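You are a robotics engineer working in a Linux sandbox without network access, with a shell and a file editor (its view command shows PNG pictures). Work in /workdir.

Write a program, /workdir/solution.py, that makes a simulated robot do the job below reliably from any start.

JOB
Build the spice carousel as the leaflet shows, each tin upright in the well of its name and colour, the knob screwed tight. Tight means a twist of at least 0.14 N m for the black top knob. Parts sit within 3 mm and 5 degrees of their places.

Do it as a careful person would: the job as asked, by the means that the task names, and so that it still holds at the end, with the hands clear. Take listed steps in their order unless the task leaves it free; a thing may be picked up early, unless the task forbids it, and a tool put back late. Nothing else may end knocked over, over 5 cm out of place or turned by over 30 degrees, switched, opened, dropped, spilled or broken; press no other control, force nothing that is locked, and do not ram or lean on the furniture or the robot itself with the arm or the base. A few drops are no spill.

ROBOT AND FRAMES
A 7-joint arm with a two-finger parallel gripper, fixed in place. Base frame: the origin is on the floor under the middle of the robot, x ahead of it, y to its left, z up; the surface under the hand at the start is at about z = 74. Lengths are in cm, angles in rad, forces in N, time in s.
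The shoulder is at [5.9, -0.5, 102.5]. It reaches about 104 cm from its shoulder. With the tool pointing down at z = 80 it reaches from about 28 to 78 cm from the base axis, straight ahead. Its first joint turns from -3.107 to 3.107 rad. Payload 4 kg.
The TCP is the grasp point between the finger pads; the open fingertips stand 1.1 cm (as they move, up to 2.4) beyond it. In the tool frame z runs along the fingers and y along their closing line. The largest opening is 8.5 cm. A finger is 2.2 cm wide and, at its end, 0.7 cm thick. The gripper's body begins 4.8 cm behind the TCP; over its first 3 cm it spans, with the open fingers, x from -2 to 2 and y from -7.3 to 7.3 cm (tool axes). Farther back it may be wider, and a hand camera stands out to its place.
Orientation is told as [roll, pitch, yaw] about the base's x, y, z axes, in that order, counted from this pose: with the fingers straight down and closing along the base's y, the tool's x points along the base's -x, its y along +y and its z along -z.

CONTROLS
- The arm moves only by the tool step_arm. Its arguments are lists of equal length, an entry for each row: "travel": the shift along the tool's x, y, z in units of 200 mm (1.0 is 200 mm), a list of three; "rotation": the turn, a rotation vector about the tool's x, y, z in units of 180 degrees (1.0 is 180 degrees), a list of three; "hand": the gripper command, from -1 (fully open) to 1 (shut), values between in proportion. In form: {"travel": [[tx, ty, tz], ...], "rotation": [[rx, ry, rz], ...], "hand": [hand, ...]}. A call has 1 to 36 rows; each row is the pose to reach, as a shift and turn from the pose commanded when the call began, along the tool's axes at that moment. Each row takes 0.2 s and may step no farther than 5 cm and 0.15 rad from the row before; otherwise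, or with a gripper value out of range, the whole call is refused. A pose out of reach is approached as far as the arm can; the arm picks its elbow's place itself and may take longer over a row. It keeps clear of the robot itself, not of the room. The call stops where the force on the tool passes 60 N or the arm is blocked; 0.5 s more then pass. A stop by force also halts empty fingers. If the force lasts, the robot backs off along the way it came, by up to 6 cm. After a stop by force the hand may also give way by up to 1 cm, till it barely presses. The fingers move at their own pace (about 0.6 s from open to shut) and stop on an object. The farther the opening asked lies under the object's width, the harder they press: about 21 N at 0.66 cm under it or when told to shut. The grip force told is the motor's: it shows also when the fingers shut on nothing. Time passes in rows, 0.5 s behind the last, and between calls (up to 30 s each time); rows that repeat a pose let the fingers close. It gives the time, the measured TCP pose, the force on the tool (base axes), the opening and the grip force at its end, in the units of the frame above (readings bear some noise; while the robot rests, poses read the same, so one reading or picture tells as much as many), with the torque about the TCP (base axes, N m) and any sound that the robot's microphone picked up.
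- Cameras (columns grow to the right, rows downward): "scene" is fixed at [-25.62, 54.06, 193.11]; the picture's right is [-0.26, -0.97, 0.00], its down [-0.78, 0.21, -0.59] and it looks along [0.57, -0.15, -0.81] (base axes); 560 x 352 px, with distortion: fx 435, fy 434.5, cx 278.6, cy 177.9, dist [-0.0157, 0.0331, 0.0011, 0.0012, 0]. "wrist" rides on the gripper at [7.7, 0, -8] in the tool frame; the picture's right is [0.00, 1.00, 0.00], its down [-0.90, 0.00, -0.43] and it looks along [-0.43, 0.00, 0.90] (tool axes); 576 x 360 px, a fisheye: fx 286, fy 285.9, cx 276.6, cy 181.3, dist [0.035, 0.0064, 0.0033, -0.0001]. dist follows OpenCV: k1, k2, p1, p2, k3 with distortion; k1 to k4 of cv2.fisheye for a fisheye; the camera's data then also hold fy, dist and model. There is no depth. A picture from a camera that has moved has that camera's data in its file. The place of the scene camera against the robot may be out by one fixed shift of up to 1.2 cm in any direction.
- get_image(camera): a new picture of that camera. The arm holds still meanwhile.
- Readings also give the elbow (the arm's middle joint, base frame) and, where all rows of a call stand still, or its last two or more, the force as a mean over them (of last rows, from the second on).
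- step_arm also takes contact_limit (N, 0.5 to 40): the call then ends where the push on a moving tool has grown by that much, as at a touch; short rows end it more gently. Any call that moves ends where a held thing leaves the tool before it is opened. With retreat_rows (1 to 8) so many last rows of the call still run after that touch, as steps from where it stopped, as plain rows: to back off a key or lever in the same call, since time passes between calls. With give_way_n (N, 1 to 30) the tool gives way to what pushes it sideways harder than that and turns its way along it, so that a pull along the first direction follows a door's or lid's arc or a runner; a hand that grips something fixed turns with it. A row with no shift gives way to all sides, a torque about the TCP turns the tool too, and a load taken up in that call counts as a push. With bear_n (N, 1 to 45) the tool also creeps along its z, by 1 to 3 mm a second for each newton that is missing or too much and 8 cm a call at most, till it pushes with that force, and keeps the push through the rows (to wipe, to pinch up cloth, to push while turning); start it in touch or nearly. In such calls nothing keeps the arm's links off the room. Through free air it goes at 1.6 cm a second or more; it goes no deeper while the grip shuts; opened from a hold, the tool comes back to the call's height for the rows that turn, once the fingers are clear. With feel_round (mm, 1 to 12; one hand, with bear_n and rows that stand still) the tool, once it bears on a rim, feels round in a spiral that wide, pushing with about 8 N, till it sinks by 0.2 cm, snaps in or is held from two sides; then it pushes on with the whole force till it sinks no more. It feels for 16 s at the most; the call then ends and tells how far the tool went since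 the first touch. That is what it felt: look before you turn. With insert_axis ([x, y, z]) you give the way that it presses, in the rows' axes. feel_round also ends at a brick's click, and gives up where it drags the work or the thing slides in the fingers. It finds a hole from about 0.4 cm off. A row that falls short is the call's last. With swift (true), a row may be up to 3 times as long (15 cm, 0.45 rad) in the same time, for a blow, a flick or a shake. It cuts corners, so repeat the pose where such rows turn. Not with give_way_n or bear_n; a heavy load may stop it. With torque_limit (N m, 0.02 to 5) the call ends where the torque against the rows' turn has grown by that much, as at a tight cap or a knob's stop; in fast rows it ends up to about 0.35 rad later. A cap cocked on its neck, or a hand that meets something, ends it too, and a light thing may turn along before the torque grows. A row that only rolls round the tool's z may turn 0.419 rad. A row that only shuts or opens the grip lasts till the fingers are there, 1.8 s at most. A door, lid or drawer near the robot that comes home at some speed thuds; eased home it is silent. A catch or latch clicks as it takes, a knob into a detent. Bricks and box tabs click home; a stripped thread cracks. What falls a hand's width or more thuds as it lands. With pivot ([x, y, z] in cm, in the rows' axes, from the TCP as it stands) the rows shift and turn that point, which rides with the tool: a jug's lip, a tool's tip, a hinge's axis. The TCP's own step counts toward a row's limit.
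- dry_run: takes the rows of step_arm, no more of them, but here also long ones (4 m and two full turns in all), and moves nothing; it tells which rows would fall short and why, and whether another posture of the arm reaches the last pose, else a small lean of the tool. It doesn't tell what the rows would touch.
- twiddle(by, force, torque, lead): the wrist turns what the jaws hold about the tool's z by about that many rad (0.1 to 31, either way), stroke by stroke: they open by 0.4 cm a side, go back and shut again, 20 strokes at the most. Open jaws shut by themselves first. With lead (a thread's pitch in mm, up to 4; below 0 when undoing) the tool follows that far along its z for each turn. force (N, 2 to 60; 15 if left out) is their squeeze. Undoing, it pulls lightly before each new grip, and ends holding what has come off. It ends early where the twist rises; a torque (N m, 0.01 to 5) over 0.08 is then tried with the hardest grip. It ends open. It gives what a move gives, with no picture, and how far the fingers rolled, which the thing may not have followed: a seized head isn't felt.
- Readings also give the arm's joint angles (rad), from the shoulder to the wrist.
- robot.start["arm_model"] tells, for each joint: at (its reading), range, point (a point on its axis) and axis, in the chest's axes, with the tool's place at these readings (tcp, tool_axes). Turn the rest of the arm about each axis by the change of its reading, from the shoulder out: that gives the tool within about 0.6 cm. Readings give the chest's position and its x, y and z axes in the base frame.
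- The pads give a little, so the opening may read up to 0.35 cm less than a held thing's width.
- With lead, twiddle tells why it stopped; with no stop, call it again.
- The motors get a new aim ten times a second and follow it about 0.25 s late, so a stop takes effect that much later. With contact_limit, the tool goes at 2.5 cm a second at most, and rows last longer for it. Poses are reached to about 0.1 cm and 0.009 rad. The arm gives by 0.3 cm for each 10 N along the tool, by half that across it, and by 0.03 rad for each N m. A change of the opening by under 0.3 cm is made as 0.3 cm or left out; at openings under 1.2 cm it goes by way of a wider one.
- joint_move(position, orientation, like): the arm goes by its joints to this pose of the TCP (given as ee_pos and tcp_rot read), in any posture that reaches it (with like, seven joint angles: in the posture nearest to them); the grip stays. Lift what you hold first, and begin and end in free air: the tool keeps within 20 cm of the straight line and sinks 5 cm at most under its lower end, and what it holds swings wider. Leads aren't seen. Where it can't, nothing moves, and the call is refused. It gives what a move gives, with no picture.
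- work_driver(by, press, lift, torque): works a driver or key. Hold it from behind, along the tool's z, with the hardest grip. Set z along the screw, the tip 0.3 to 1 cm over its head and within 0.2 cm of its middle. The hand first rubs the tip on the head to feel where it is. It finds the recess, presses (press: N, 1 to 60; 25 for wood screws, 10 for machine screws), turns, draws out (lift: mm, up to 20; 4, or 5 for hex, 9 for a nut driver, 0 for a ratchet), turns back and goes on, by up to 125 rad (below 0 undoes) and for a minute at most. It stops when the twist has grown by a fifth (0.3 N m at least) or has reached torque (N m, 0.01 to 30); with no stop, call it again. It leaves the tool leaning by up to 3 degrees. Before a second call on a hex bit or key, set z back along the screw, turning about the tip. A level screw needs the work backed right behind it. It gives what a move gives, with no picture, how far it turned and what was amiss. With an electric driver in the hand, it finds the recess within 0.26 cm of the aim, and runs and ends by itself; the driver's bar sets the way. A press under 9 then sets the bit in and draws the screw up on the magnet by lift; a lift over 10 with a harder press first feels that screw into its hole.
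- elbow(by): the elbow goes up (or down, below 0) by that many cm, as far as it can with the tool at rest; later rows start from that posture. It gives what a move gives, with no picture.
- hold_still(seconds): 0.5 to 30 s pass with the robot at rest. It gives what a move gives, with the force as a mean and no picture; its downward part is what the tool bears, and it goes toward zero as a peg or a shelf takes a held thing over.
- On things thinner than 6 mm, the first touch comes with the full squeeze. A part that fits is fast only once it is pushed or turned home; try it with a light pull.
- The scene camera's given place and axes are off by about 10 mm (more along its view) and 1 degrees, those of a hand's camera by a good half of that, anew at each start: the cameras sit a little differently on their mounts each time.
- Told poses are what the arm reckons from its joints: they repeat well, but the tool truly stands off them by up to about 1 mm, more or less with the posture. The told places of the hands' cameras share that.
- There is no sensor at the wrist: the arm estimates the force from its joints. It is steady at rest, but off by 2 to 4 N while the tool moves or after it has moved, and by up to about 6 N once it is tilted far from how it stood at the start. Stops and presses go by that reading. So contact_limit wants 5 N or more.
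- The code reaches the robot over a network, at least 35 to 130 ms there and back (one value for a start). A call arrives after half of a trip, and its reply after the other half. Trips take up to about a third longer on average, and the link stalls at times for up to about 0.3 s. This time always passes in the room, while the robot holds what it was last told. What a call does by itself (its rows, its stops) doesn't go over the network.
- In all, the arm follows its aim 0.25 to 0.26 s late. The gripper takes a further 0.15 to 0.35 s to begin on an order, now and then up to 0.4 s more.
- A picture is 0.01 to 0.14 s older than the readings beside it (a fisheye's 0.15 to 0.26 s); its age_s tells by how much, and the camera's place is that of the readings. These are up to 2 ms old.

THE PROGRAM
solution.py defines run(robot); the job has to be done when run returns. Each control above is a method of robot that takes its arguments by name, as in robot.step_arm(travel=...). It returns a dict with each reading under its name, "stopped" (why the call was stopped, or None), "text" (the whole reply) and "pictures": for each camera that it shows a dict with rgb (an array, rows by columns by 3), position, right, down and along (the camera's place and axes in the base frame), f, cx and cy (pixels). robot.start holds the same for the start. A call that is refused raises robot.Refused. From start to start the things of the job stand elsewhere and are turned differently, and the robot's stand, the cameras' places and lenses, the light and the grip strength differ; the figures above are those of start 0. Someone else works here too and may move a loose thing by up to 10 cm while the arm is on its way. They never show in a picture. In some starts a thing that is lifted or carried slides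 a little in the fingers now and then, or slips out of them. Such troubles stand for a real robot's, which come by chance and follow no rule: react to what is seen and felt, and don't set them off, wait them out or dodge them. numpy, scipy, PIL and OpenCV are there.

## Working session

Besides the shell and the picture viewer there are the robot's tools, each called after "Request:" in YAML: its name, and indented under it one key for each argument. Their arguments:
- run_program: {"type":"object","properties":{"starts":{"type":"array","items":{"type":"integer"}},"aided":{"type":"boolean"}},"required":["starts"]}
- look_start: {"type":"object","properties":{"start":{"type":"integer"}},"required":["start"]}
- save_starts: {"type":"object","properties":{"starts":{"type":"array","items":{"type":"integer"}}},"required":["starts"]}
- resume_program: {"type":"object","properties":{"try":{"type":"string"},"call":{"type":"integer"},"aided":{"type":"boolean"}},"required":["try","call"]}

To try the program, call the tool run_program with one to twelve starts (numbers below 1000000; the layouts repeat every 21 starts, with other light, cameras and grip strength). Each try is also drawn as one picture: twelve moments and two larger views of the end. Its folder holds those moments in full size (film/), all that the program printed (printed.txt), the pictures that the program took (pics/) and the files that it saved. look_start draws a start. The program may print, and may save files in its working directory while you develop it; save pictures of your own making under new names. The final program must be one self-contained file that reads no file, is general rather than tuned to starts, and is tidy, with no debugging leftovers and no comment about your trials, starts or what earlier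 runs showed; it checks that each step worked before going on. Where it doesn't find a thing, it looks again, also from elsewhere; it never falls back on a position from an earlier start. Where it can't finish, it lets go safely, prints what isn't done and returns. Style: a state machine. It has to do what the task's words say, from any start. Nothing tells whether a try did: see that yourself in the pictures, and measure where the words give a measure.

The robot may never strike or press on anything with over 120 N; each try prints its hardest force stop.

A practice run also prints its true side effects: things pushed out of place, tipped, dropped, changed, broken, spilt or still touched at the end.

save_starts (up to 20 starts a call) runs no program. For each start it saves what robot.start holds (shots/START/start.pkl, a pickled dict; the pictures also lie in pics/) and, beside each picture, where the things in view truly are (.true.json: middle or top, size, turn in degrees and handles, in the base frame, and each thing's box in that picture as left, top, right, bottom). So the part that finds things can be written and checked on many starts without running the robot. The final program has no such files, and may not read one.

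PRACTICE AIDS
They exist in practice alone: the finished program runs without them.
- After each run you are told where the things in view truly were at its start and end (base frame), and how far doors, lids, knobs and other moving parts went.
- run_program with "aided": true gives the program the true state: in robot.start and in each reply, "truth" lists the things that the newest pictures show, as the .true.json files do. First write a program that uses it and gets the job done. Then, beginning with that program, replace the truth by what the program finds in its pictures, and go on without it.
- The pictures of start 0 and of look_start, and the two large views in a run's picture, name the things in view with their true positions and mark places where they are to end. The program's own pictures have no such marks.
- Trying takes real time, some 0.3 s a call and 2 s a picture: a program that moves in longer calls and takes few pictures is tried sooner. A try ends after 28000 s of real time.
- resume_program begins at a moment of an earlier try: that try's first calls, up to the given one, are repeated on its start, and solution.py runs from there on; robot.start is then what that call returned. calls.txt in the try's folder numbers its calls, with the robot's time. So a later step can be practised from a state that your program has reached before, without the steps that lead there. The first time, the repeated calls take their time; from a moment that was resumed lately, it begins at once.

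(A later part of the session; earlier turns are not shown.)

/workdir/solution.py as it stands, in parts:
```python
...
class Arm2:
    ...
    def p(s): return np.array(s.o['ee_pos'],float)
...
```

View /workdir/v/a.png

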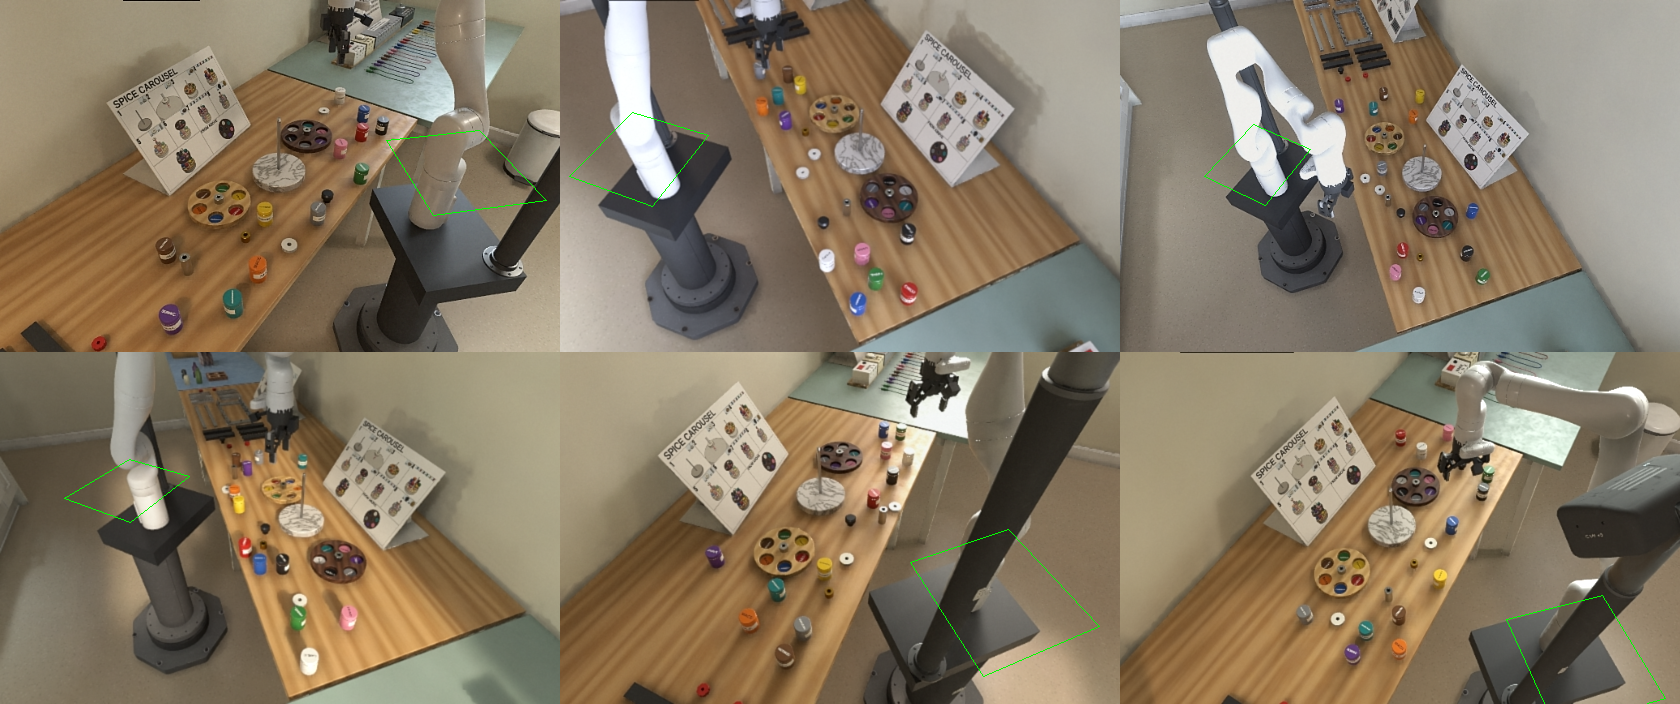

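```bash
cd /workdir; mkdir -p src; cat > src/a_base.py <<'EOF'
"""Builds the spice carousel in the leaflet's order. Lengths are in cm, angles in rad."""
from dataclasses import dataclass, field

import cv2
import numpy as np
from scipy import ndimage
from scipy.optimize import least_squares, linear_sum_assignment
from scipy.spatial import Delaunay
from scipy.spatial.transform import Rotation

# ---------------------------------------------------------------- the kit

TABLE = 74.0
UP = np.array([0.0, 0.0, 1.0])
FOOT_RADIUS, FOOT_TOP = 7.9, TABLE + 2.5
POST_RADIUS, POST_TOP, BORE_RADIUS = 0.5, TABLE + 20.6, 0.53
PLATE_RADIUS, PLATE_HEIGHT = 8.67, 1.6
WELL_CIRCLE, WELL_RADIUS, WELL_FLOOR = 5.8, 2.1, 0.4
LEAFLET_WIDTH, LEAFLET_SETBACK, LEAFLET_HEIGHT = 42.5, 15.5, 26.5


@dataclass(frozen=True)
class Shape:
    radius: float       # of the cylinder that the fingers take
    height: float
    tips: float         # height of the fingertips over the part's base in a grasp
    contact: float      # height of the middle of the contact
    width: float        # largest radius


SHAPES = {
    "tin": Shape(2.0, 5.5, 3.4, 4.8, 2.0),
    "ring": Shape(2.0, 1.0, 0.15, 0.7, 2.0),
    "sleeve": Shape(1.2, 5.7, 3.3, 4.7, 1.2),
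    "collar": Shape(1.2, 2.0, 0.4, 1.4, 1.2),
    "knob": Shape(1.6, 3.2, 1.5, 2.5, 1.6),
    "turntable": Shape(1.25, 3.6, 1.85, 2.9, PLATE_RADIUS),
}

# The wells of each turntable, clockwise as seen from above.
WELLS = {
    "pale": ("caraway", "mace", "nutmeg", "fennel", "turmeric", "chilli"),
    "dark": ("mustard", "nigella", "garlic", "cardamom", "ginger", "sumac"),
}


class Trouble(Exception):
    """A step did not go as planned; the state machine decides what to try next."""


def wrap(angle):
    return (angle + np.pi) % (2 * np.pi) - np.pi


def heading(angle):
    angle = np.asarray(angle, float)
    return np.stack([np.cos(angle), np.sin(angle), np.zeros_like(angle)], -1)


def bearing(vector):
    return np.arctan2(vector[1], vector[0])


def apart(a, b):
    return float(np.hypot(a[0] - b[0], a[1] - b[1]))


def at_height(point, z):
    return np.array([point[0], point[1], z], float)


def about_z(angle):
    c, s = np.cos(angle), np.sin(angle)
    return np.array([[c, -s, 0], [s, c, 0], [0, 0, 1.0]])


def about_y(angle):
    c, s = np.cos(angle), np.sin(angle)
    return np.array([[c, 0, s], [0, 1.0, 0], [-s, 0, c]])


def turn_between(a, b):
    """Rotation vector, in the axes of a, that takes a to b."""
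    return Rotation.from_matrix(a.T @ b).as_rotvec()


EOF
cat > src/b_arm.py <<'EOF'
# ---------------------------------------------------------------- the arm

AT_REST = np.diag([-1.0, 1.0, -1.0])
FULL_OPENING = 8.5
PAD_HALF_WIDTH = 1.1
CAMERA_PLACE = np.array([7.7, 0.0, -8.0])
CAMERA_TILT = np.radians(25.5)


def hand_axes(yaw, lean):
    """Tool axes with level jaws. The camera's side faces yaw; with lean over 0 it is on top."""
    return about_z(yaw) @ about_y(-lean) @ np.diag([1.0, -1.0, -1.0])


def fingertip(opening):
    """How far the fingertips stand beyond the TCP; the fingers swing on parallel links."""
    return np.sqrt(5.7 ** 2 - (opening / 2 - 0.5) ** 2) - 3.2


class Arm:
    """Readings, kinematics and plain moves."""

    def __init__(self, robot):
        self.robot = robot
        self.reading = robot.start
        self.command = -1.0
        model = robot.start["arm_model"]
        joints = np.array(model["point"]) + robot.start["chest position"]
        tcp = np.array(model["tcp"]) + robot.start["chest position"]
        self.shoulder = at_height(joints[0], joints[1, 2])
        self.upper_arm = np.linalg.norm(joints[3] - joints[1])
        self.forearm = np.linalg.norm(joints[5] - joints[3])
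        self.hand_length = np.linalg.norm(tcp - joints[5])
        self.limits = np.array(model["range"]) + [0.15, -0.15]

    @property
    def position(self):
        return np.array(self.reading["ee_pos"], float)

    @property
    def axes(self):
        return Rotation.from_euler("xyz", self.reading["tcp_rot"]).as_matrix() @ AT_REST

    @property
    def opening(self):
        return self.reading["finger_gap"]

    @property
    def joints(self):
        return np.array(self.reading["joint angles"], float)

    def azimuth(self, point):
        return bearing(np.asarray(point)[:2] - self.shoulder[:2])

    def posture(self, position, axes):
        """Joint angles with the elbow upright, or None if they come near a limit."""
        a, b = self.upper_arm, self.forearm
        wrist = position - self.hand_length * axes[:, 2] - self.shoulder
        span = np.linalg.norm(wrist)
        bend = (span ** 2 - a * a - b * b) / (2 * a * b)
        if not -1 < bend < np.cos(0.3):
            return None
        q1, q4 = bearing(wrist), np.arccos(bend)
        q2 = np.arccos(wrist[2] / span) - np.arctan2(b * np.sin(q4), a + b * bend)
        rest = (about_z(q1) @ about_y(q2 + q4)).T @ axes @ np.diag([-1.0, -1.0, 1.0])
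        q5, q6 = -bearing(rest[:2, 2]), np.arccos(np.clip(rest[2, 2], -1, 1))
        q7 = -np.arctan2(rest[2, 1], -rest[2, 0])
        q = np.array([q1, q2, 0.0, q4, q5, q6, q7])
        within = np.all(q > self.limits[:, 0]) and np.all(q < self.limits[:, 1])
        return q if within and q6 > 0.25 and abs(q5) < 2.0 else None

    def pose_at(self, q):
        """TCP, tool axes and elbow at the given joint angles."""
        axes = about_z(q[0]) @ about_y(q[1])
        elbow = self.shoulder + self.upper_arm * axes[:, 2]
        axes = axes @ about_z(-q[2]) @ about_y(q[3])
        wrist = elbow + self.forearm * axes[:, 2]
        axes = axes @ about_z(-q[4]) @ about_y(q[5]) @ about_z(np.pi - q[6])
        return wrist + self.hand_length * axes[:, 2], axes, elbow

    def follow(self, poses, **options):
        """Runs through the poses as rows; tells whether the arm was stopped on the way."""
        origin, axes = self.position, self.axes
        self.reading = self.robot.step_arm(
            travel=[(axes.T @ (p - origin) / 20).tolist() for p, _ in poses],
            rotation=[(turn_between(axes, a) / np.pi).tolist() for _, a in poses],
            hand=[self.command] * len(poses), **options)
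        return self.reading["stopped"]

    def glide(self, position, axes=None, step=3.0, **options):
        """A straight move; tells whether the arm was stopped on the way."""
        origin, start = self.position, self.axes
        turn = np.zeros(3) if axes is None else turn_between(start, axes)
        rows = max(np.linalg.norm(position - origin) / step, np.linalg.norm(turn) / 0.12, 1)
        rows = min(int(np.ceil(rows)), 35)
        shares = list(np.arange(1, rows + 1) / rows) + [1.0]
        return self.follow([(origin + (position - origin) * share,
                             start @ Rotation.from_rotvec(turn * share).as_matrix())
                            for share in shares], **options)

    def settle(self, position, axes):
        """Takes out what is left between the measured pose and the one wanted."""
        for _ in range(3):
            if (np.linalg.norm(position - self.position) < 0.05
                    and np.linalg.norm(turn_between(self.axes, axes)) < 0.005):
                break
            self.glide(position, axes)

    def swing(self, position, axes):
        angles = Rotation.from_matrix(axes @ AT_REST.T).as_euler("xyz")
        self.reading = self.robot.joint_move(position=position.tolist(),
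                                             orientation=angles.tolist(),
                                             like=self.posture(position, axes).tolist())
        return self.reading["stopped"]

    def set_opening(self, opening):
        self.command = float(np.clip(1 - 2 * opening / FULL_OPENING, -1, 1))
        self.follow([(self.position, self.axes)] * 2)


EOF
cat > dev/collect.py <<'EOF'
import pickle,time
def run(robot):
    t0=time.time()
    A=Arm(robot); log=[]
    def snap(tag):
        o=robot.get_image(camera='wrist'); log.append((tag,{k:v for k,v in A.reading.items() if k not in('pictures','truth')},o['pictures']['wrist']))
    def view(target,height,rel=0.,tag='',off=.1):
        for slant in np.arange(0,1,.1):
            az=A.azimuth(target)
            eye=target+height*UP-heading(az)*np.tan(slant)*height
            R=hand_axes(az+rel,CAMERA_TILT+slant*np.cos(rel)-off); p=eye-R@CAMERA_PLACE
            q=A.posture(p,R)
            if q is not None: break
        else:
            for d in np.arange(1,20):
                eye=target+height*UP+heading(az)*d; R=hand_axes(az+rel,0.1); p=eye-R@CAMERA_PLACE; q=A.posture(p,R)
                if q is not None: break
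        if q is None: print('no view',target); return
        A.swing(p,R); 
        e=A.pose_at(A.joints)[0]-A.position
        print(tag,np.round(A.position-p,2),np.round(A.joints-q,2),np.round(e,2),A.reading['clock'],A.reading['stopped'])
        A.follow([(A.position,A.axes)]); snap(tag)
    T={t['name']:np.array(t['centre']) for t in robot.start['truth']}
    az=A.azimuth(A.position)
    A.glide(at_height(A.position,110))
    view(at_height(A.shoulder+heading(az)*54,TABLE),54,0,'over')
    f=at_height(T['carousel foot'],TABLE); u=heading(bearing(T['dark wooden turntable']-T['pale wooden turntable'])); n=np.cross(UP,u)
    view(f,40,2.1,'cal',.3); view(f,40,0,'cal'); view(f,40,-2.1,'cal',.3)
    for a,b in [(20,5),(42,10),(42,-15),(20,-17),(0,-17),(-20,-17),(-42,-15),(-42,10),(-20,5)]:
        view(f+a*u+b*n,39,0,'survey')
    pickle.dump((log,robot.start['truth']),open('log.pkl','wb'))
EOF
cat src/a_base.py src/b_arm.py dev/collect.py > solution.py
```

```text
(no output)
```

Request:
run_program:
  starts: [1]
  aided: true

```text
start 1: the program crashed; ended at 48 s after 23 calls; force stops 0; side effects: none; picture: runs/007_start1/film.png
truly, at the start (base frame, cm): carousel foot middle [42.4, -23.9, 84.3], turned -48.0 degrees; chilli tin middle [11.5, -37.5, 76.7], turned -71.0 degrees; turmeric tin middle [49.2, -5.8, 76.7], turned 167.0 degrees; fennel tin middle [18.8, -17.1, 76.7], turned -76.0 degrees; nutmeg tin middle [74.4, 2.0, 76.7], turned -122.0 degrees; mace tin middle [53.3, 11.0, 76.7], turned -117.0 degrees; caraway tin middle [7.2, -48.4, 76.7], turned -85.0 degrees; pale wooden turntable middle [60.9, -13.7, 75.8], turned -132.0 degrees; white bearing ring middle [44.4, 3.6, 74.5], turned 85.0 degrees; sumac tin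 middle [72.5, 20.1, 76.7], turned 154.0 degrees; ginger tin middle [21.4, -29.8, 76.7], turned -90.0 degrees; cardamom tin middle [59.6, 18.7, 76.7], turned 85.0 degrees; garlic tin middle [11.9, -62.4, 76.7], turned -164.0 degrees; nigella tin middle [3.3, -40.1, 76.7], turned 79.0 degrees; mustard tin middle [35.4, -3.6, 76.7], turned -131.0 degrees; dark wooden turntable middle [29.8, -41.3, 75.8], turned -138.0 degrees
truly, at the end (base frame, cm): carousel foot middle [42.4, -23.9, 84.3], turned -48.0 degrees; chilli tin middle [11.5, -37.5, 76.7], turned -71.0 degrees; turmeric tin middle [49.2, -5.8, 76.7], turned 167.0 degrees; fennel tin middle [18.8, -17.1, 76.7], turned -76.0 degrees; nutmeg tin middle [74.4, 2.0, 76.7], turned -122.0 degrees; mace tin middle [53.3, 11.0, 76.7], turned -117.0 degrees; caraway tin middle [7.2, -48.4, 76.7], turned -85.0 degrees; pale wooden turntable middle [60.9, -13.7, 75.8], turned -132.0 degrees; white bearing ring middle [44.4, 3.6, 74.5], turned 85.0 degrees; sumac tin middle [72.5, 20.1, 76.7], turned 154.0 degrees; ginger tin middle [21.4, -29.8, 76.7], turned -90.0 degrees; cardamom tin middle [59.6, 18.7, 76.7], turned 85.0 degrees; garlic tin middle [11.9, -62.4, 76.7], turned -164.0 degrees; nigella tin middle [3.3, -40.1, 76.7], turned 79.0 degrees; mustard tin middle [35.4, -3.6, 76.7], turned -131.0 degrees; dark wooden turntable middle [29.8, -41.3, 75.8], turned -138.0 degrees
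over [-0.04  0.02  0.01] [ 0.01 -0.    0.02  0.01 -0.   -0.01  0.  ] [-0.16 -0.02  0.  ] 7.6 None
cal [-0.03  0.07  0.01] [-0.02 -0.   -0.04  0.    0.02 -0.01 -0.01] [-0.   -0.13 -0.04] 15.9 None
cal [0.02 0.06 0.01] [ 0.06 -0.    0.06 -0.    0.01  0.   -0.  ] [-0.11 -0.14 -0.  ] 24.2 None
cal [ 0.01 -0.03 -0.02] [ 0.03 -0.    0.06  0.   -0.02 -0.01  0.02] [-0.12 -0.19  0.02] 32.5 None
survey [ 0.02  0.   -0.02] [-0.02  0.   -0.02 -0.   -0.01  0.    0.01] [-0.09 -0.13  0.06] 40.8 None
survey [-0.05 -0.04  0.  ] [ 0.01 -0.    0.02  0.   -0.01  0.    0.01] [-0.12  0.01  0.04] 43.7 None
survey [-0.03  0.04 -0.01] [ 0.05 -0.01  0.06  0.    0.   -0.    0.  ] [-0.17  0.11  0.04] 46.8 None
Traceback (most recent call last):
  File "solution.py", line 236, in run
    view(f+a*u+b*n,39,0,'survey')
    ~~~~^^^^^^^^^^^^^^^^^^^^^^^^^
  File "solution.py", line 225, in view
    A.swing(p,R);
    ~~~~~~~^^^^^
  File "solution.py", line 197, in swing
    self.reading = self.robot.joint_move(position=position.tolist(),
                   ~~~~~~~~~~~~~~~~~~~~~^^^^^^^^^^^^^^^^^^^^^^^^^^^^
Refused: it found no way there; nothing moved
```

```bash
cd /workdir; python3 - <<'EOF'
s=open('dev/collect.py').read()
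s=s.replace("""        A.swing(p,R); 
""","""        try: A.swing(p,R)
        except robot.Refused as e:
            print('REFUSED',p.round(1),q.round(2),'from',A.joints)
            o=robot.dry_run(travel=[(A.axes.T@(p-A.position)/20).tolist()],rotation=[(turn_between(A.axes,R)/np.pi).tolist()],hand=[-1]); print(o['text'])
            A.glide(p,R)
""").replace("print(tag,np.round(A.position-p,2),np.round(A.joints-q,2),np.round(e,2),A.reading['clock'],A.reading['stopped'])","pass")
open('dev/collect.py','w').write(s)
EOF
cat src/a_base.py src/b_arm.py dev/collect.py > solution.py
```

```text
(no output)
```

Request:
run_program:
  starts: [1,0,3,4,7,9]
  aided: true

```text
start 1: the program ran to its end; ended at 71 s after 42 calls; force stops 0; side effects: none; picture: runs/008_start1/film.png
truly, at the start (base frame, cm): carousel foot middle [42.4, -23.9, 84.3], turned -48.0 degrees; chilli tin middle [11.5, -37.5, 76.7], turned -71.0 degrees; turmeric tin middle [49.2, -5.8, 76.7], turned 167.0 degrees; fennel tin middle [18.8, -17.1, 76.7], turned -76.0 degrees; nutmeg tin middle [74.4, 2.0, 76.7], turned -122.0 degrees; mace tin middle [53.3, 11.0, 76.7], turned -117.0 degrees; caraway tin middle [7.2, -48.4, 76.7], turned -85.0 degrees; pale wooden turntable middle [60.9, -13.7, 75.8], turned -132.0 degrees; white bearing ring middle [44.4, 3.6, 74.5], turned 85.0 degrees; sumac tin middle [72.5, 20.1, 76.7], turned 154.0 degrees; ginger tin middle [21.4, -29.8, 76.7], turned -90.0 degrees; cardamom tin middle [59.6, 18.7, 76.7], turned 85.0 degrees; garlic tin middle [11.9, -62.4, 76.7], turned -164.0 degrees; nigella tin middle [3.3, -40.1, 76.7], turned 79.0 degrees; mustard tin middle [35.4, -3.6, 76.7], turned -131.0 degrees; dark wooden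 turntable middle [29.8, -41.3, 75.8], turned -138.0 degrees
truly, at the end (base frame, cm): carousel foot middle [42.4, -23.9, 84.3], turned -48.0 degrees; chilli tin middle [11.5, -37.5, 76.7], turned -71.0 degrees; turmeric tin middle [49.2, -5.8, 76.7], turned 167.0 degrees; fennel tin middle [18.8, -17.1, 76.7], turned -76.0 degrees; nutmeg tin middle [74.4, 2.0, 76.7], turned -122.0 degrees; mace tin middle [53.3, 11.0, 76.7], turned -117.0 degrees; caraway tin middle [7.2, -48.4, 76.7], turned -85.0 degrees; pale wooden turntable middle [60.9, -13.7, 75.8], turned -132.0 degrees; white bearing ring middle [44.4, 3.6, 74.5], turned 85.0 degrees; sumac tin middle [72.5, 20.1, 76.7], turned 154.0 degrees; ginger tin middle [21.4, -29.8, 76.7], turned -90.0 degrees; cardamom tin middle [59.6, 18.7, 76.7], turned 85.0 degrees; garlic tin middle [11.9, -62.4, 76.7], turned -164.0 degrees; nigella tin middle [3.3, -40.1, 76.7], turned 79.0 degrees; mustard tin middle [35.4, -3.6, 76.7], turned -131.0 degrees; dark wooden turntable middle [29.8, -41.3, 75.8], turned -138.0 degrees
REFUSED [ 14.4 -20.3 102.9] [-1.18 -0.47  0.    2.3   0.    0.97 -0.  ] from [-1.656 -0.075  0.04   2.054  0.     0.813  0.003]
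every row is in reach

start 0: the program ran to its end; ended at 68 s after 40 calls; force stops 0; side effects: none; picture: runs/008_start0/film.png
truly, at the start (base frame, cm): carousel foot middle [58.1, 34.0, 84.3], turned 145.0 degrees; chilli tin middle [96.8, 19.7, 76.7], turned -91.0 degrees; turmeric tin middle [33.6, 25.5, 76.7], turned 142.0 degrees; fennel tin middle [69.6, -5.5, 76.7], turned -53.0 degrees; nutmeg tin middle [25.6, 40.6, 76.7], turned 128.0 degrees; mace tin middle [15.8, 43.3, 76.7], turned -147.0 degrees; caraway tin middle [51.6, 15.0, 76.7], turned 19.0 degrees; pale wooden turntable middle [45.2, 53.6, 75.8], turned -47.0 degrees; white bearing ring middle [30.3, 58.0, 74.5], turned 40.0 degrees; sumac tin middle [17.9, 56.0, 76.7], turned -131.0 degrees; ginger tin middle [94.4, 1.1, 76.7], turned 32.0 degrees; cardamom tin middle [23.6, 50.9, 76.7], turned -140.0 degrees; garlic tin middle [87.7, 14.1, 76.7], turned -67.0 degrees; nigella tin middle [62.4, -0.4, 76.7], turned -138.0 degrees; mustard tin middle [33.2, 66.9, 76.7], turned 21.0 degrees; dark wooden turntable middle [72.9, 20.9, 75.8], turned -44.0 degrees
truly, at the end (base frame, cm): carousel foot middle [58.1, 34.0, 84.3], turned 145.0 degrees; chilli tin middle [96.8, 19.7, 76.7], turned -91.0 degrees; turmeric tin middle [33.6, 25.5, 76.7], turned 142.0 degrees; fennel tin middle [69.6, -5.5, 76.7], turned -53.0 degrees; nutmeg tin middle [25.6, 40.6, 76.7], turned 128.0 degrees; mace tin middle [15.8, 43.3, 76.7], turned -147.0 degrees; caraway tin middle [51.6, 15.0, 76.7], turned 19.0 degrees; pale wooden turntable middle [45.2, 53.6, 75.8], turned -47.0 degrees; white bearing ring middle [30.3, 58.0, 74.5], turned 40.0 degrees; sumac tin middle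 [17.9, 56.0, 76.7], turned -131.0 degrees; ginger tin middle [94.4, 1.1, 76.7], turned 32.0 degrees; cardamom tin middle [23.6, 50.9, 76.7], turned -140.0 degrees; garlic tin middle [87.7, 14.1, 76.7], turned -67.0 degrees; nigella tin middle [62.4, -0.4, 76.7], turned -138.0 degrees; mustard tin middle [33.2, 66.9, 76.7], turned 21.0 degrees; dark wooden turntable middle [72.9, 20.9, 75.8], turned -44.0 degrees

start 3: the program ran to its end; ended at 69 s after 40 calls; force stops 0; side effects: none; picture: runs/008_start3/film.png
truly, at the start (base frame, cm): carousel foot middle [43.3, 19.8, 84.3], turned -40.0 degrees; chilli tin middle [70.8, -14.9, 76.7], turned 134.0 degrees; turmeric tin middle [5.0, 53.5, 76.7], turned -123.0 degrees; fennel tin middle [67.4, -9.2, 76.7], turned -180.0 degrees; nutmeg tin middle [17.1, 39.0, 76.7], turned -145.0 degrees; mace tin middle [21.6, 57.3, 76.7], turned -118.0 degrees; caraway tin middle [55.8, 7.5, 76.7], turned -32.0 degrees; pale wooden turntable middle [35.6, 44.9, 75.8], turned -43.0 degrees; white bearing ring middle [45.3, 60.0, 74.5], turned 113.0 degrees; sumac tin middle [16.1, 30.4, 76.7], turned -38.0 degrees; ginger tin middle [57.3, -0.3, 76.7], turned -129.0 degrees; cardamom tin middle [31.3, 31.0, 76.7], turned 38.0 degrees; garlic tin middle [82.4, 11.2, 76.7], turned -65.0 degrees; nigella tin middle [54.7, -9.7, 76.7], turned -35.0 degrees; mustard tin middle [15.8, 50.0, 76.7], turned -15.0 degrees; dark wooden turntable middle [67.7, 17.2, 75.8], turned -45.0 degrees
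truly, at the end (base frame, cm): carousel foot middle [43.3, 19.8, 84.3], turned -40.0 degrees; chilli tin middle [70.8, -14.9, 76.7], turned 134.0 degrees; turmeric tin middle [5.0, 53.5, 76.7], turned -123.0 degrees; fennel tin middle [67.4, -9.2, 76.7], turned -180.0 degrees; nutmeg tin middle [17.1, 39.0, 76.7], turned -145.0 degrees; mace tin middle [21.6, 57.3, 76.7], turned -118.0 degrees; caraway tin middle [55.8, 7.5, 76.7], turned -32.0 degrees; pale wooden turntable middle [35.6, 44.9, 75.8], turned -43.0 degrees; white bearing ring middle [45.3, 60.0, 74.5], turned 113.0 degrees; sumac tin middle [16.1, 30.4, 76.7], turned -38.0 degrees; ginger tin middle [57.3, -0.3, 76.7], turned -129.0 degrees; cardamom tin middle [31.3, 31.0, 76.7], turned 38.0 degrees; garlic tin middle [82.4, 11.2, 76.7], turned -65.0 degrees; nigella tin middle [54.7, -9.7, 76.7], turned -35.0 degrees; mustard tin middle [15.8, 50.0, 76.7], turned -15.0 degrees; dark wooden turntable middle [67.7, 17.2, 75.8], turned -45.0 degrees

start 4: the program ran to its end; ended at 65 s after 40 calls; force stops 0; side effects: none; picture: runs/008_start4/film.png
truly, at the start (base frame, cm): carousel foot middle [58.2, 33.3, 84.3], turned 48.0 degrees; chilli tin middle [85.8, -9.0, 76.7], turned -18.0 degrees; turmeric tin middle [27.7, 55.8, 76.7], turned -92.0 degrees; fennel tin middle [76.8, -8.0, 76.7], turned -151.0 degrees; nutmeg tin middle [20.9, 59.7, 76.7], turned -159.0 degrees; mace tin middle [19.7, 40.6, 76.7], turned -164.0 degrees; caraway tin middle [74.6, -16.0, 76.7], turned -94.0 degrees; pale wooden turntable middle [43.8, 48.1, 75.8], turned -45.0 degrees; white bearing ring middle [44.4, 28.3, 74.5], turned 92.0 degrees; sumac tin middle [30.3, 37.1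, 76.7], turned -115.0 degrees; ginger tin middle [71.1, -2.3, 76.7], turned -142.0 degrees; cardamom tin middle [22.5, 47.5, 76.7], turned -154.0 degrees; garlic tin middle [62.9, -7.5, 76.7], turned 66.0 degrees; nigella tin middle [81.0, 8.1, 76.7], turned -39.0 degrees; mustard tin middle [9.9, 58.2, 76.7], turned 164.0 degrees; dark wooden turntable middle [72.1, 19.8, 75.8], turned -45.0 degrees
truly, at the end (base frame, cm): carousel foot middle [58.2, 33.3, 84.3], turned 48.0 degrees; chilli tin middle [85.8, -9.0, 76.7], turned -18.0 degrees; turmeric tin middle [27.7, 55.8, 76.7], turned -92.0 degrees; fennel tin middle [76.8, -8.0, 76.7], turned -151.0 degrees; nutmeg tin middle [20.9, 59.7, 76.7], turned -159.0 degrees; mace tin middle [19.7, 40.6, 76.7], turned -164.0 degrees; caraway tin middle [74.6, -16.0, 76.7], turned -94.0 degrees; pale wooden turntable middle [43.8, 48.1, 75.8], turned -45.0 degrees; white bearing ring middle [44.4, 28.3, 74.5], turned 92.0 degrees; sumac tin middle [30.3, 37.1, 76.7], turned -115.0 degrees; ginger tin middle [71.1, -2.3, 76.7], turned -142.0 degrees; cardamom tin middle [22.5, 47.5, 76.7], turned -154.0 degrees; garlic tin middle [62.9, -7.5, 76.7], turned 66.0 degrees; nigella tin middle [81.0, 8.1, 76.7], turned -39.0 degrees; mustard tin middle [9.9, 58.2, 76.7], turned 164.0 degrees; dark wooden turntable middle [72.1, 19.8, 75.8], turned -45.0 degrees

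start 7: the program ran to its end; ended at 67 s after 40 calls; force stops 0; side effects: none; picture: runs/008_start7/film.png
truly, at the start (base frame, cm): carousel foot middle [53.4, 22.3, 84.3], turned -45.0 degrees; chilli tin middle [43.3, -0.1, 76.7], turned 110.0 degrees; turmeric tin middle [29.8, 18.8, 76.7], turned -144.0 degrees; fennel tin middle [68.7, -16.7, 76.7], turned 152.0 degrees; nutmeg tin middle [11.9, 46.8, 76.7], turned -171.0 degrees; mace tin middle [24.8, 24.2, 76.7], turned 22.0 degrees; caraway tin middle [50.9, -4.3, 76.7], turned -154.0 degrees; pale wooden turntable middle [39.2, 37.5, 75.8], turned -124.0 degrees; white bearing ring middle [18.5, 27.9, 74.5], turned -122.0 degrees; sumac tin middle [19.8, 42.6, 76.7], turned -133.0 degrees; ginger tin middle [80.4, -11.0, 76.7], turned 121.0 degrees; cardamom tin middle [38.9, 58.4, 76.7], turned 37.0 degrees; garlic tin middle [75.6, -26.4, 76.7], turned -159.0 degrees; nigella tin middle [57.1, -1.3, 76.7], turned 146.0 degrees; mustard tin middle [19.7, 53.4, 76.7], turned -75.0 degrees; dark wooden turntable middle [71.3, 9.3, 75.8], turned 115.0 degrees
truly, at the end (base frame, cm): carousel foot middle [53.4, 22.3, 84.3], turned -45.0 degrees; chilli tin middle [43.3, -0.1, 76.7], turned 110.0 degrees; turmeric tin middle [29.8, 18.8, 76.7], turned -144.0 degrees; fennel tin middle [68.7, -16.7, 76.7], turned 152.0 degrees; nutmeg tin middle [11.9, 46.8, 76.7], turned -171.0 degrees; mace tin middle [24.8, 24.2, 76.7], turned 22.0 degrees; caraway tin middle [50.9, -4.3, 76.7], turned -154.0 degrees; pale wooden turntable middle [39.2, 37.5, 75.8], turned -124.0 degrees; white bearing ring middle [18.5, 27.9, 74.5], turned -122.0 degrees; sumac tin middle [19.8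, 42.6, 76.7], turned -133.0 degrees; ginger tin middle [80.4, -11.0, 76.7], turned 121.0 degrees; cardamom tin middle [38.9, 58.4, 76.7], turned 37.0 degrees; garlic tin middle [75.6, -26.4, 76.7], turned -159.0 degrees; nigella tin middle [57.1, -1.3, 76.7], turned 146.0 degrees; mustard tin middle [19.7, 53.4, 76.7], turned -75.0 degrees; dark wooden turntable middle [71.3, 9.3, 75.8], turned 115.0 degrees

start 9: the program ran to its end; ended at 68 s after 40 calls; force stops 0; side effects: none; picture: runs/008_start9/film.png
truly, at the start (base frame, cm): carousel foot middle [55.2, 31.6, 84.3], turned 33.0 degrees; chilli tin middle [78.8, 7.5, 76.7], turned 70.0 degrees; turmeric tin middle [13.0, 64.9, 76.7], turned -69.0 degrees; fennel tin middle [83.2, 28.4, 76.7], turned -39.0 degrees; nutmeg tin middle [14.2, 42.4, 76.7], turned -174.0 degrees; mace tin middle [24.4, 53.5, 76.7], turned 5.0 degrees; caraway tin middle [73.1, -15.9, 76.7], turned 19.0 degrees; pale wooden turntable middle [40.0, 44.9, 75.8], turned -45.0 degrees; white bearing ring middle [36.4, 61.9, 74.5], turned -29.0 degrees; sumac tin middle [16.2, 57.1, 76.7], turned -34.0 degrees; ginger tin middle [74.7, -5.3, 76.7], turned -133.0 degrees; cardamom tin middle [30.1, 32.5, 76.7], turned -41.0 degrees; garlic tin middle [62.3, -1.3, 76.7], turned 164.0 degrees; nigella tin middle [82.4, -8.4, 76.7], turned -127.0 degrees; mustard tin middle [22.3, 34.9, 76.7], turned 141.0 degrees; dark wooden turntable middle [68.6, 16.3, 75.8], turned -45.0 degrees
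truly, at the end (base frame, cm): carousel foot middle [55.2, 31.6, 84.3], turned 33.0 degrees; chilli tin middle [78.8, 7.5, 76.7], turned 70.0 degrees; turmeric tin middle [13.0, 64.9, 76.7], turned -69.0 degrees; fennel tin middle [83.2, 28.4, 76.7], turned -39.0 degrees; nutmeg tin middle [14.2, 42.4, 76.7], turned -174.0 degrees; mace tin middle [24.4, 53.5, 76.7], turned 5.0 degrees; caraway tin middle [73.1, -15.9, 76.7], turned 19.0 degrees; pale wooden turntable middle [40.0, 44.9, 75.8], turned -45.0 degrees; white bearing ring middle [36.4, 61.9, 74.5], turned -29.0 degrees; sumac tin middle [16.2, 57.1, 76.7], turned -34.0 degrees; ginger tin middle [74.7, -5.3, 76.7], turned -133.0 degrees; cardamom tin middle [30.1, 32.5, 76.7], turned -41.0 degrees; garlic tin middle [62.3, -1.3, 76.7], turned 164.0 degrees; nigella tin middle [82.4, -8.4, 76.7], turned -127.0 degrees; mustard tin middle [22.3, 34.9, 76.7], turned 141.0 degrees; dark wooden turntable middle [68.6, 16.3, 75.8], turned -45.0 degrees
```

```bash
cd /workdir; cat > src/c_pic.py <<'EOF'
# ---------------------------------------------------------------- pictures


def hand_boxes(opening):
    """The hand as boxes in tool axes, mirrored in y: lower and upper corners."""
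    inner, tip = opening / 2, fingertip(opening)
    return np.array([
        [[-1.1, inner, tip - 1.3], [1.1, inner + 0.9, tip]],                # fingertip
        [[-1.1, inner, tip - 3.8], [1.1, inner + 1.5, tip - 1.3]],          # finger
        [[-2.0, max(inner - 1, 1), -4.8], [2.0, inner + 3.1, tip - 3.8]],   # knuckle
        [[-2.0, 0, -7.8], [2.0, 7.3, -4.8]],                                # palm
        [[-3.0, 0, -9.5], [3.0, 6.0, -7.8]],
        [[-3.8, 0, -14.5], [3.8, 3.8, -9.5]],                               # body
        [[2.0, 0, -13.0], [9.8, 5.0, -7.0]],                                # camera
    ])


class Picture:
    """A picture of the wrist camera. mount corrects the camera's told place and axes."""

    def __init__(self, data, opening, mount):
        self.rgb = cv2.GaussianBlur(data["rgb"].astype(np.float32), (0, 0), 0.6)
        self.focal = np.array([data["f"], data["fy"]])
        self.middle = np.array([data["cx"], data["cy"]])
        self.distortion = np.array(data["dist"], float)
        self.told_place = np.array(data["position"], float)
        self.told_axes = Rotation.from_matrix(
            np.array([data["right"], data["down"], data["along"]]).T).as_matrix()
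        self.remount(mount)
        self.clear = self.clear_of_hand(opening)

    def remount(self, mount):
        self.place = self.told_place + self.told_axes @ mount[:3]
        self.axes = self.told_axes @ Rotation.from_rotvec(mount[3:]).as_matrix()

    def clear_of_hand(self, opening):
        """1 where the picture shows the room, 0 on the fingers and outside the lens."""
        rows, columns = np.indices(self.rgb.shape[:2])
        clear = (np.hypot(columns - self.middle[0], rows - self.middle[1]) < 315).astype(np.uint8)
        s, c = np.sin(CAMERA_TILT), np.cos(CAMERA_TILT)
        in_tool = np.array([[0, -c, -s], [1, 0, 0], [0, -s, c]])
        tool = self.told_axes @ in_tool.T
        tcp = self.told_place - tool @ CAMERA_PLACE
        shares = np.indices((4, 4, 4)).reshape(3, -1).T / 3
        for low, high in hand_boxes(opening)[:4]:
            for side in (1, -1):
                points = (low - 0.2 + (high - low + 0.4) * shares) * [1, side, 1]
                outline = cv2.convexHull(self.pixels(tcp + points @ tool.T).astype(np.int32))
                cv2.fillConvexPoly(clear, outline, 0)
        return clear

    def pixels(self, points):
        local = (points - self.place) @ self.axes
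        off_axis = np.hypot(local[..., 0], local[..., 1]) + 1e-9
        angle = np.arctan2(off_axis, local[..., 2])
        bent = angle * np.polyval(np.append(self.distortion[::-1], 1), np.minimum(angle, 1.6) ** 2)
        return local[..., :2] * (bent / off_axis)[..., None] * self.focal + self.middle

    def colours(self, points):
        """The colours at a 2-D array of points, and whether each point is in plain sight."""
        where = self.pixels(points).astype(np.float32)
        rgb = cv2.remap(self.rgb, where, None, cv2.INTER_CUBIC, borderMode=cv2.BORDER_REPLICATE)
        return rgb, cv2.remap(self.clear, where, None, cv2.INTER_NEAREST) > 0

    def pixel_size(self, point):
        return np.linalg.norm(point - self.place) / self.focal[0]

    def edge_rays(self, circle, span):
        """Rays, in the camera's axes, through the strongest edge within span of a circle."""
        outward = heading(np.linspace(0, 2 * np.pi, int(24 + 12 * circle.radius), endpoint=False))
        facing = outward @ (self.place - circle.centre) - circle.radius
        outward = outward[facing * circle.side > -0.02 * (self.place[2] - circle.centre[2])]
        if len(outward) < 4:
            return np.zeros((0, 3))
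        step = self.pixel_size(circle.centre) / 2
        count = int(span / step) + 3
        radii = circle.radius + step * np.arange(-count, count + 1)
        rgb, seen = self.colours(circle.centre + outward[:, None] * radii[None, :, None])
        slope = np.linalg.norm(rgb[:, 2:] - rgb[:, :-2], axis=2)
        peak = slope[:, 1:-1].argmax(1) + 1
        before, top, after = (slope[np.arange(len(peak)), peak + k] for k in (-1, 0, 1))
        found = seen.all(1) & (top > 5) & (top > before) & (top > after)
        shift = 0.5 * (after - before) / np.maximum(2 * top - before - after, 1e-6)
        points = circle.centre + outward * (radii[peak + 1] + shift * step)[:, None]
        return (points[found] - self.place) @ self.axes

    def misses(self, rays, circle):
        """By how many pixels the rays pass outside the circle."""
        rays = rays @ self.axes.T
        reach = rays * ((circle.centre[2] - self.place[2]) / rays[:, 2:])
        off = (self.place + reach - circle.centre)[:, :2]
        return (np.hypot(*off.T) - circle.radius) / self.pixel_size(circle.centre)


NEAR_SIDE, FAR_SIDE, ALL_ROUND = 1, -1, 0


@dataclass
class Circle:
    """A level circle; side tells which part of it shows as a clean edge."""
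    centre: np.ndarray
    radius: float
    side: int


def well_centres(x, y, spin, z):
    return np.array([x, y, z]) + WELL_CIRCLE * heading(spin - np.arange(6) * np.pi / 3)


def foot_outline(pose):
    return [Circle(at_height(pose, FOOT_TOP), FOOT_RADIUS, FAR_SIDE)]


def turntable_outline(pose, base=TABLE, wells=range(6)):
    rims = well_centres(*pose, base + PLATE_HEIGHT)
    floors = well_centres(*pose, base + WELL_FLOOR)
    return ([Circle(at_height(pose, base + PLATE_HEIGHT), PLATE_RADIUS, FAR_SIDE)]
            + [Circle(rims[k], WELL_RADIUS, NEAR_SIDE) for k in wells]
            + [Circle(floors[k], WELL_RADIUS - 0.05, FAR_SIDE) for k in wells])


def fit_outline(pictures, outline, pose, spans=(0.35, 0.15)):
    """Moves outline(pose) onto the edges in the pictures. Gives the pose and how many agree."""
    pose, agreeing = np.array(pose, float), 0
    for span in spans:
        edges = [(picture, k, picture.edge_rays(circle, span))
                 for picture in pictures for k, circle in enumerate(outline(pose))]
        if sum(len(rays) for _, _, rays in edges) < 10:
            return pose, 0

        def misses(trial):
            circles = outline(trial)
            return np.concatenate([picture.misses(rays, circles[k]) for picture, k, rays in edges])

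        fit = least_squares(misses, pose, loss="cauchy", f_scale=0.6, max_nfev=25)
        pose, agreeing = fit.x, int(np.sum(np.abs(fit.fun) < 1))
    return pose, agreeing


class Plan:
    """A level grid round a point, onto which pictures are laid."""

    def __init__(self, centre, half, pitch):
        self.pitch = pitch
        ticks = pitch * np.arange(-int(half / pitch), int(half / pitch) + 1)
        self.xy = np.stack(np.meshgrid(centre[0] + ticks, centre[1] + ticks, indexing="ij"), -1)

    def lay(self, picture, z):
        return picture.colours(np.dstack([self.xy, np.full(self.xy.shape[:2], z)]))

    def roundness(self, picture, z, radius):
        """For each cell: how well edges run round it at this radius (up to 1), how much shows."""
        rgb, seen = self.lay(picture, z)
        rgb = cv2.GaussianBlur(np.log(np.maximum(rgb, 0) + 25), (0, 0), 0.8)
        dx, dy = np.gradient(rgb, axis=(0, 1))
        energy = (dx * dx + dy * dy).sum(2) + 0.025 ** 2
        grain = [(dx * dx - dy * dy).sum(2) / energy * seen, 2 * (dx * dy).sum(2) / energy * seen]
        size = int(radius / self.pitch) + 3
        i, j = np.mgrid[-size:size + 1, -size:size + 1]
        band = np.exp(-0.5 * (np.hypot(i, j) - radius / self.pitch) ** 2 / 0.7 ** 2)
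        band /= band.sum()
        twice = 2 * np.arctan2(j, i)

        def sweep(image, kernel):
            return cv2.filter2D(image.astype(np.float32), -1, kernel, borderType=cv2.BORDER_CONSTANT)

        score = sweep(grain[0], band * np.cos(twice)) + sweep(grain[1], band * np.sin(twice))
        return score, sweep(seen, band)

    def peaks(self, score, least, spacing):
        """Local maxima of a score, the best first, as (xy, score)."""
        highest = ndimage.maximum_filter(score, 2 * int(spacing / self.pitch) + 1)
        cells = np.argwhere((score == highest) & (score > least))
        return sorted(((self.xy[i, j], float(score[i, j])) for i, j in cells), key=lambda p: -p[1])


EOF
cat > dev/ld.py <<'EOF'
import glob,pickle,time,os,sys
import numpy as np
np.set_printoptions(precision=2,suppress=True,linewidth=170)
for f in sorted(glob.glob('/workdir/src/*.py')): exec(compile(open(f).read(),f,'exec'))
def load(d,mount=np.zeros(6)):
    log,truth=pickle.load(open(d+'/log.pkl','rb'))
    return [Picture(p,o['finger_gap'],mount) for t,o,p in log],[t for t,o,p in log],truth
def u8(I): return np.clip(I,0,255).astype(np.uint8)[:,:,::-1].copy()
def sheet(ims,n,name='a'):
    ims=list(ims)
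    while len(ims)%n: ims.append(np.zeros_like(ims[0]))
    cv2.imwrite(f'/workdir/v/{name}.png',np.vstack([np.hstack(ims[i:i+n]) for i in range(0,len(ims),n)]))
EOF
cat > /tmp/t.py <<'EOF'
exec(open('dev/ld.py').read())
ims=[]
for d in sorted(glob.glob('runs/008_*')):
    P,tags,T=load(d)
    for k in (0,7):
        ims.append(u8(P[k].rgb*(.6+.4*P[k].clear[...,None])))
    p=P[0]; pl=Plan(p.place,70,.2); t=time.time()
    s,c=pl.roundness(p,FOOT_TOP,FOOT_RADIUS); print(d,T[0]['centre'],[(a.round(1),round(b,2)) for a,b in pl.peaks(s,.1,4)[:4]],time.time()-t)
sheet(ims,3)
EOF
python3 /tmp/t.py
```

```text
runs/008_start0 [58.1, 34.0, 84.3] [(array([57.9, 34.4]), 0.87), (array([72.7, 21. ]), 0.58), (array([46.1, 52.6]), 0.56), (array([33.3,  7.6]), 0.39)] 0.1385512351989746
runs/008_start1 [42.4, -23.9, 84.3] [(array([ 28.6, -41.5]), 0.56), (array([ 59.2, -15.9]), 0.47), (array([ 41.4, -24.7]), 0.43), (array([ 77.2, -57.5]), 0.36)] 0.10245490074157715
runs/008_start3 [43.3, 19.8, 84.3] [(array([34.6, 45. ]), 0.6), (array([66.4, 17.6]), 0.54), (array([-2.6, 84.2]), 0.42), (array([88.4, 57.8]), 0.33)] 0.11828398704528809
runs/008_start4 [58.2, 33.3, 84.3] [(array([56.9, 32.7]), 0.89), (array([42.5, 47.5]), 0.63), (array([69.9, 20.1]), 0.61), (array([ 8.7, 85.7]), 0.44)] 0.10635805130004883
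runs/008_start7 [53.4, 22.3, 84.3] [(array([53.6, 22.7]), 0.93), (array([71.4,  9.7]), 0.62), (array([40.6, 37.7]), 0.49), (array([ 5.6, 76.9]), 0.31)] 0.1136484146118164
runs/008_start9 [55.2, 31.6, 84.3] [(array([55. , 30.9]), 0.93), (array([40. , 44.3]), 0.63), (array([68. , 15.7]), 0.57), (array([79.2, -8.7]), 0.33)] 0.10985088348388672
```

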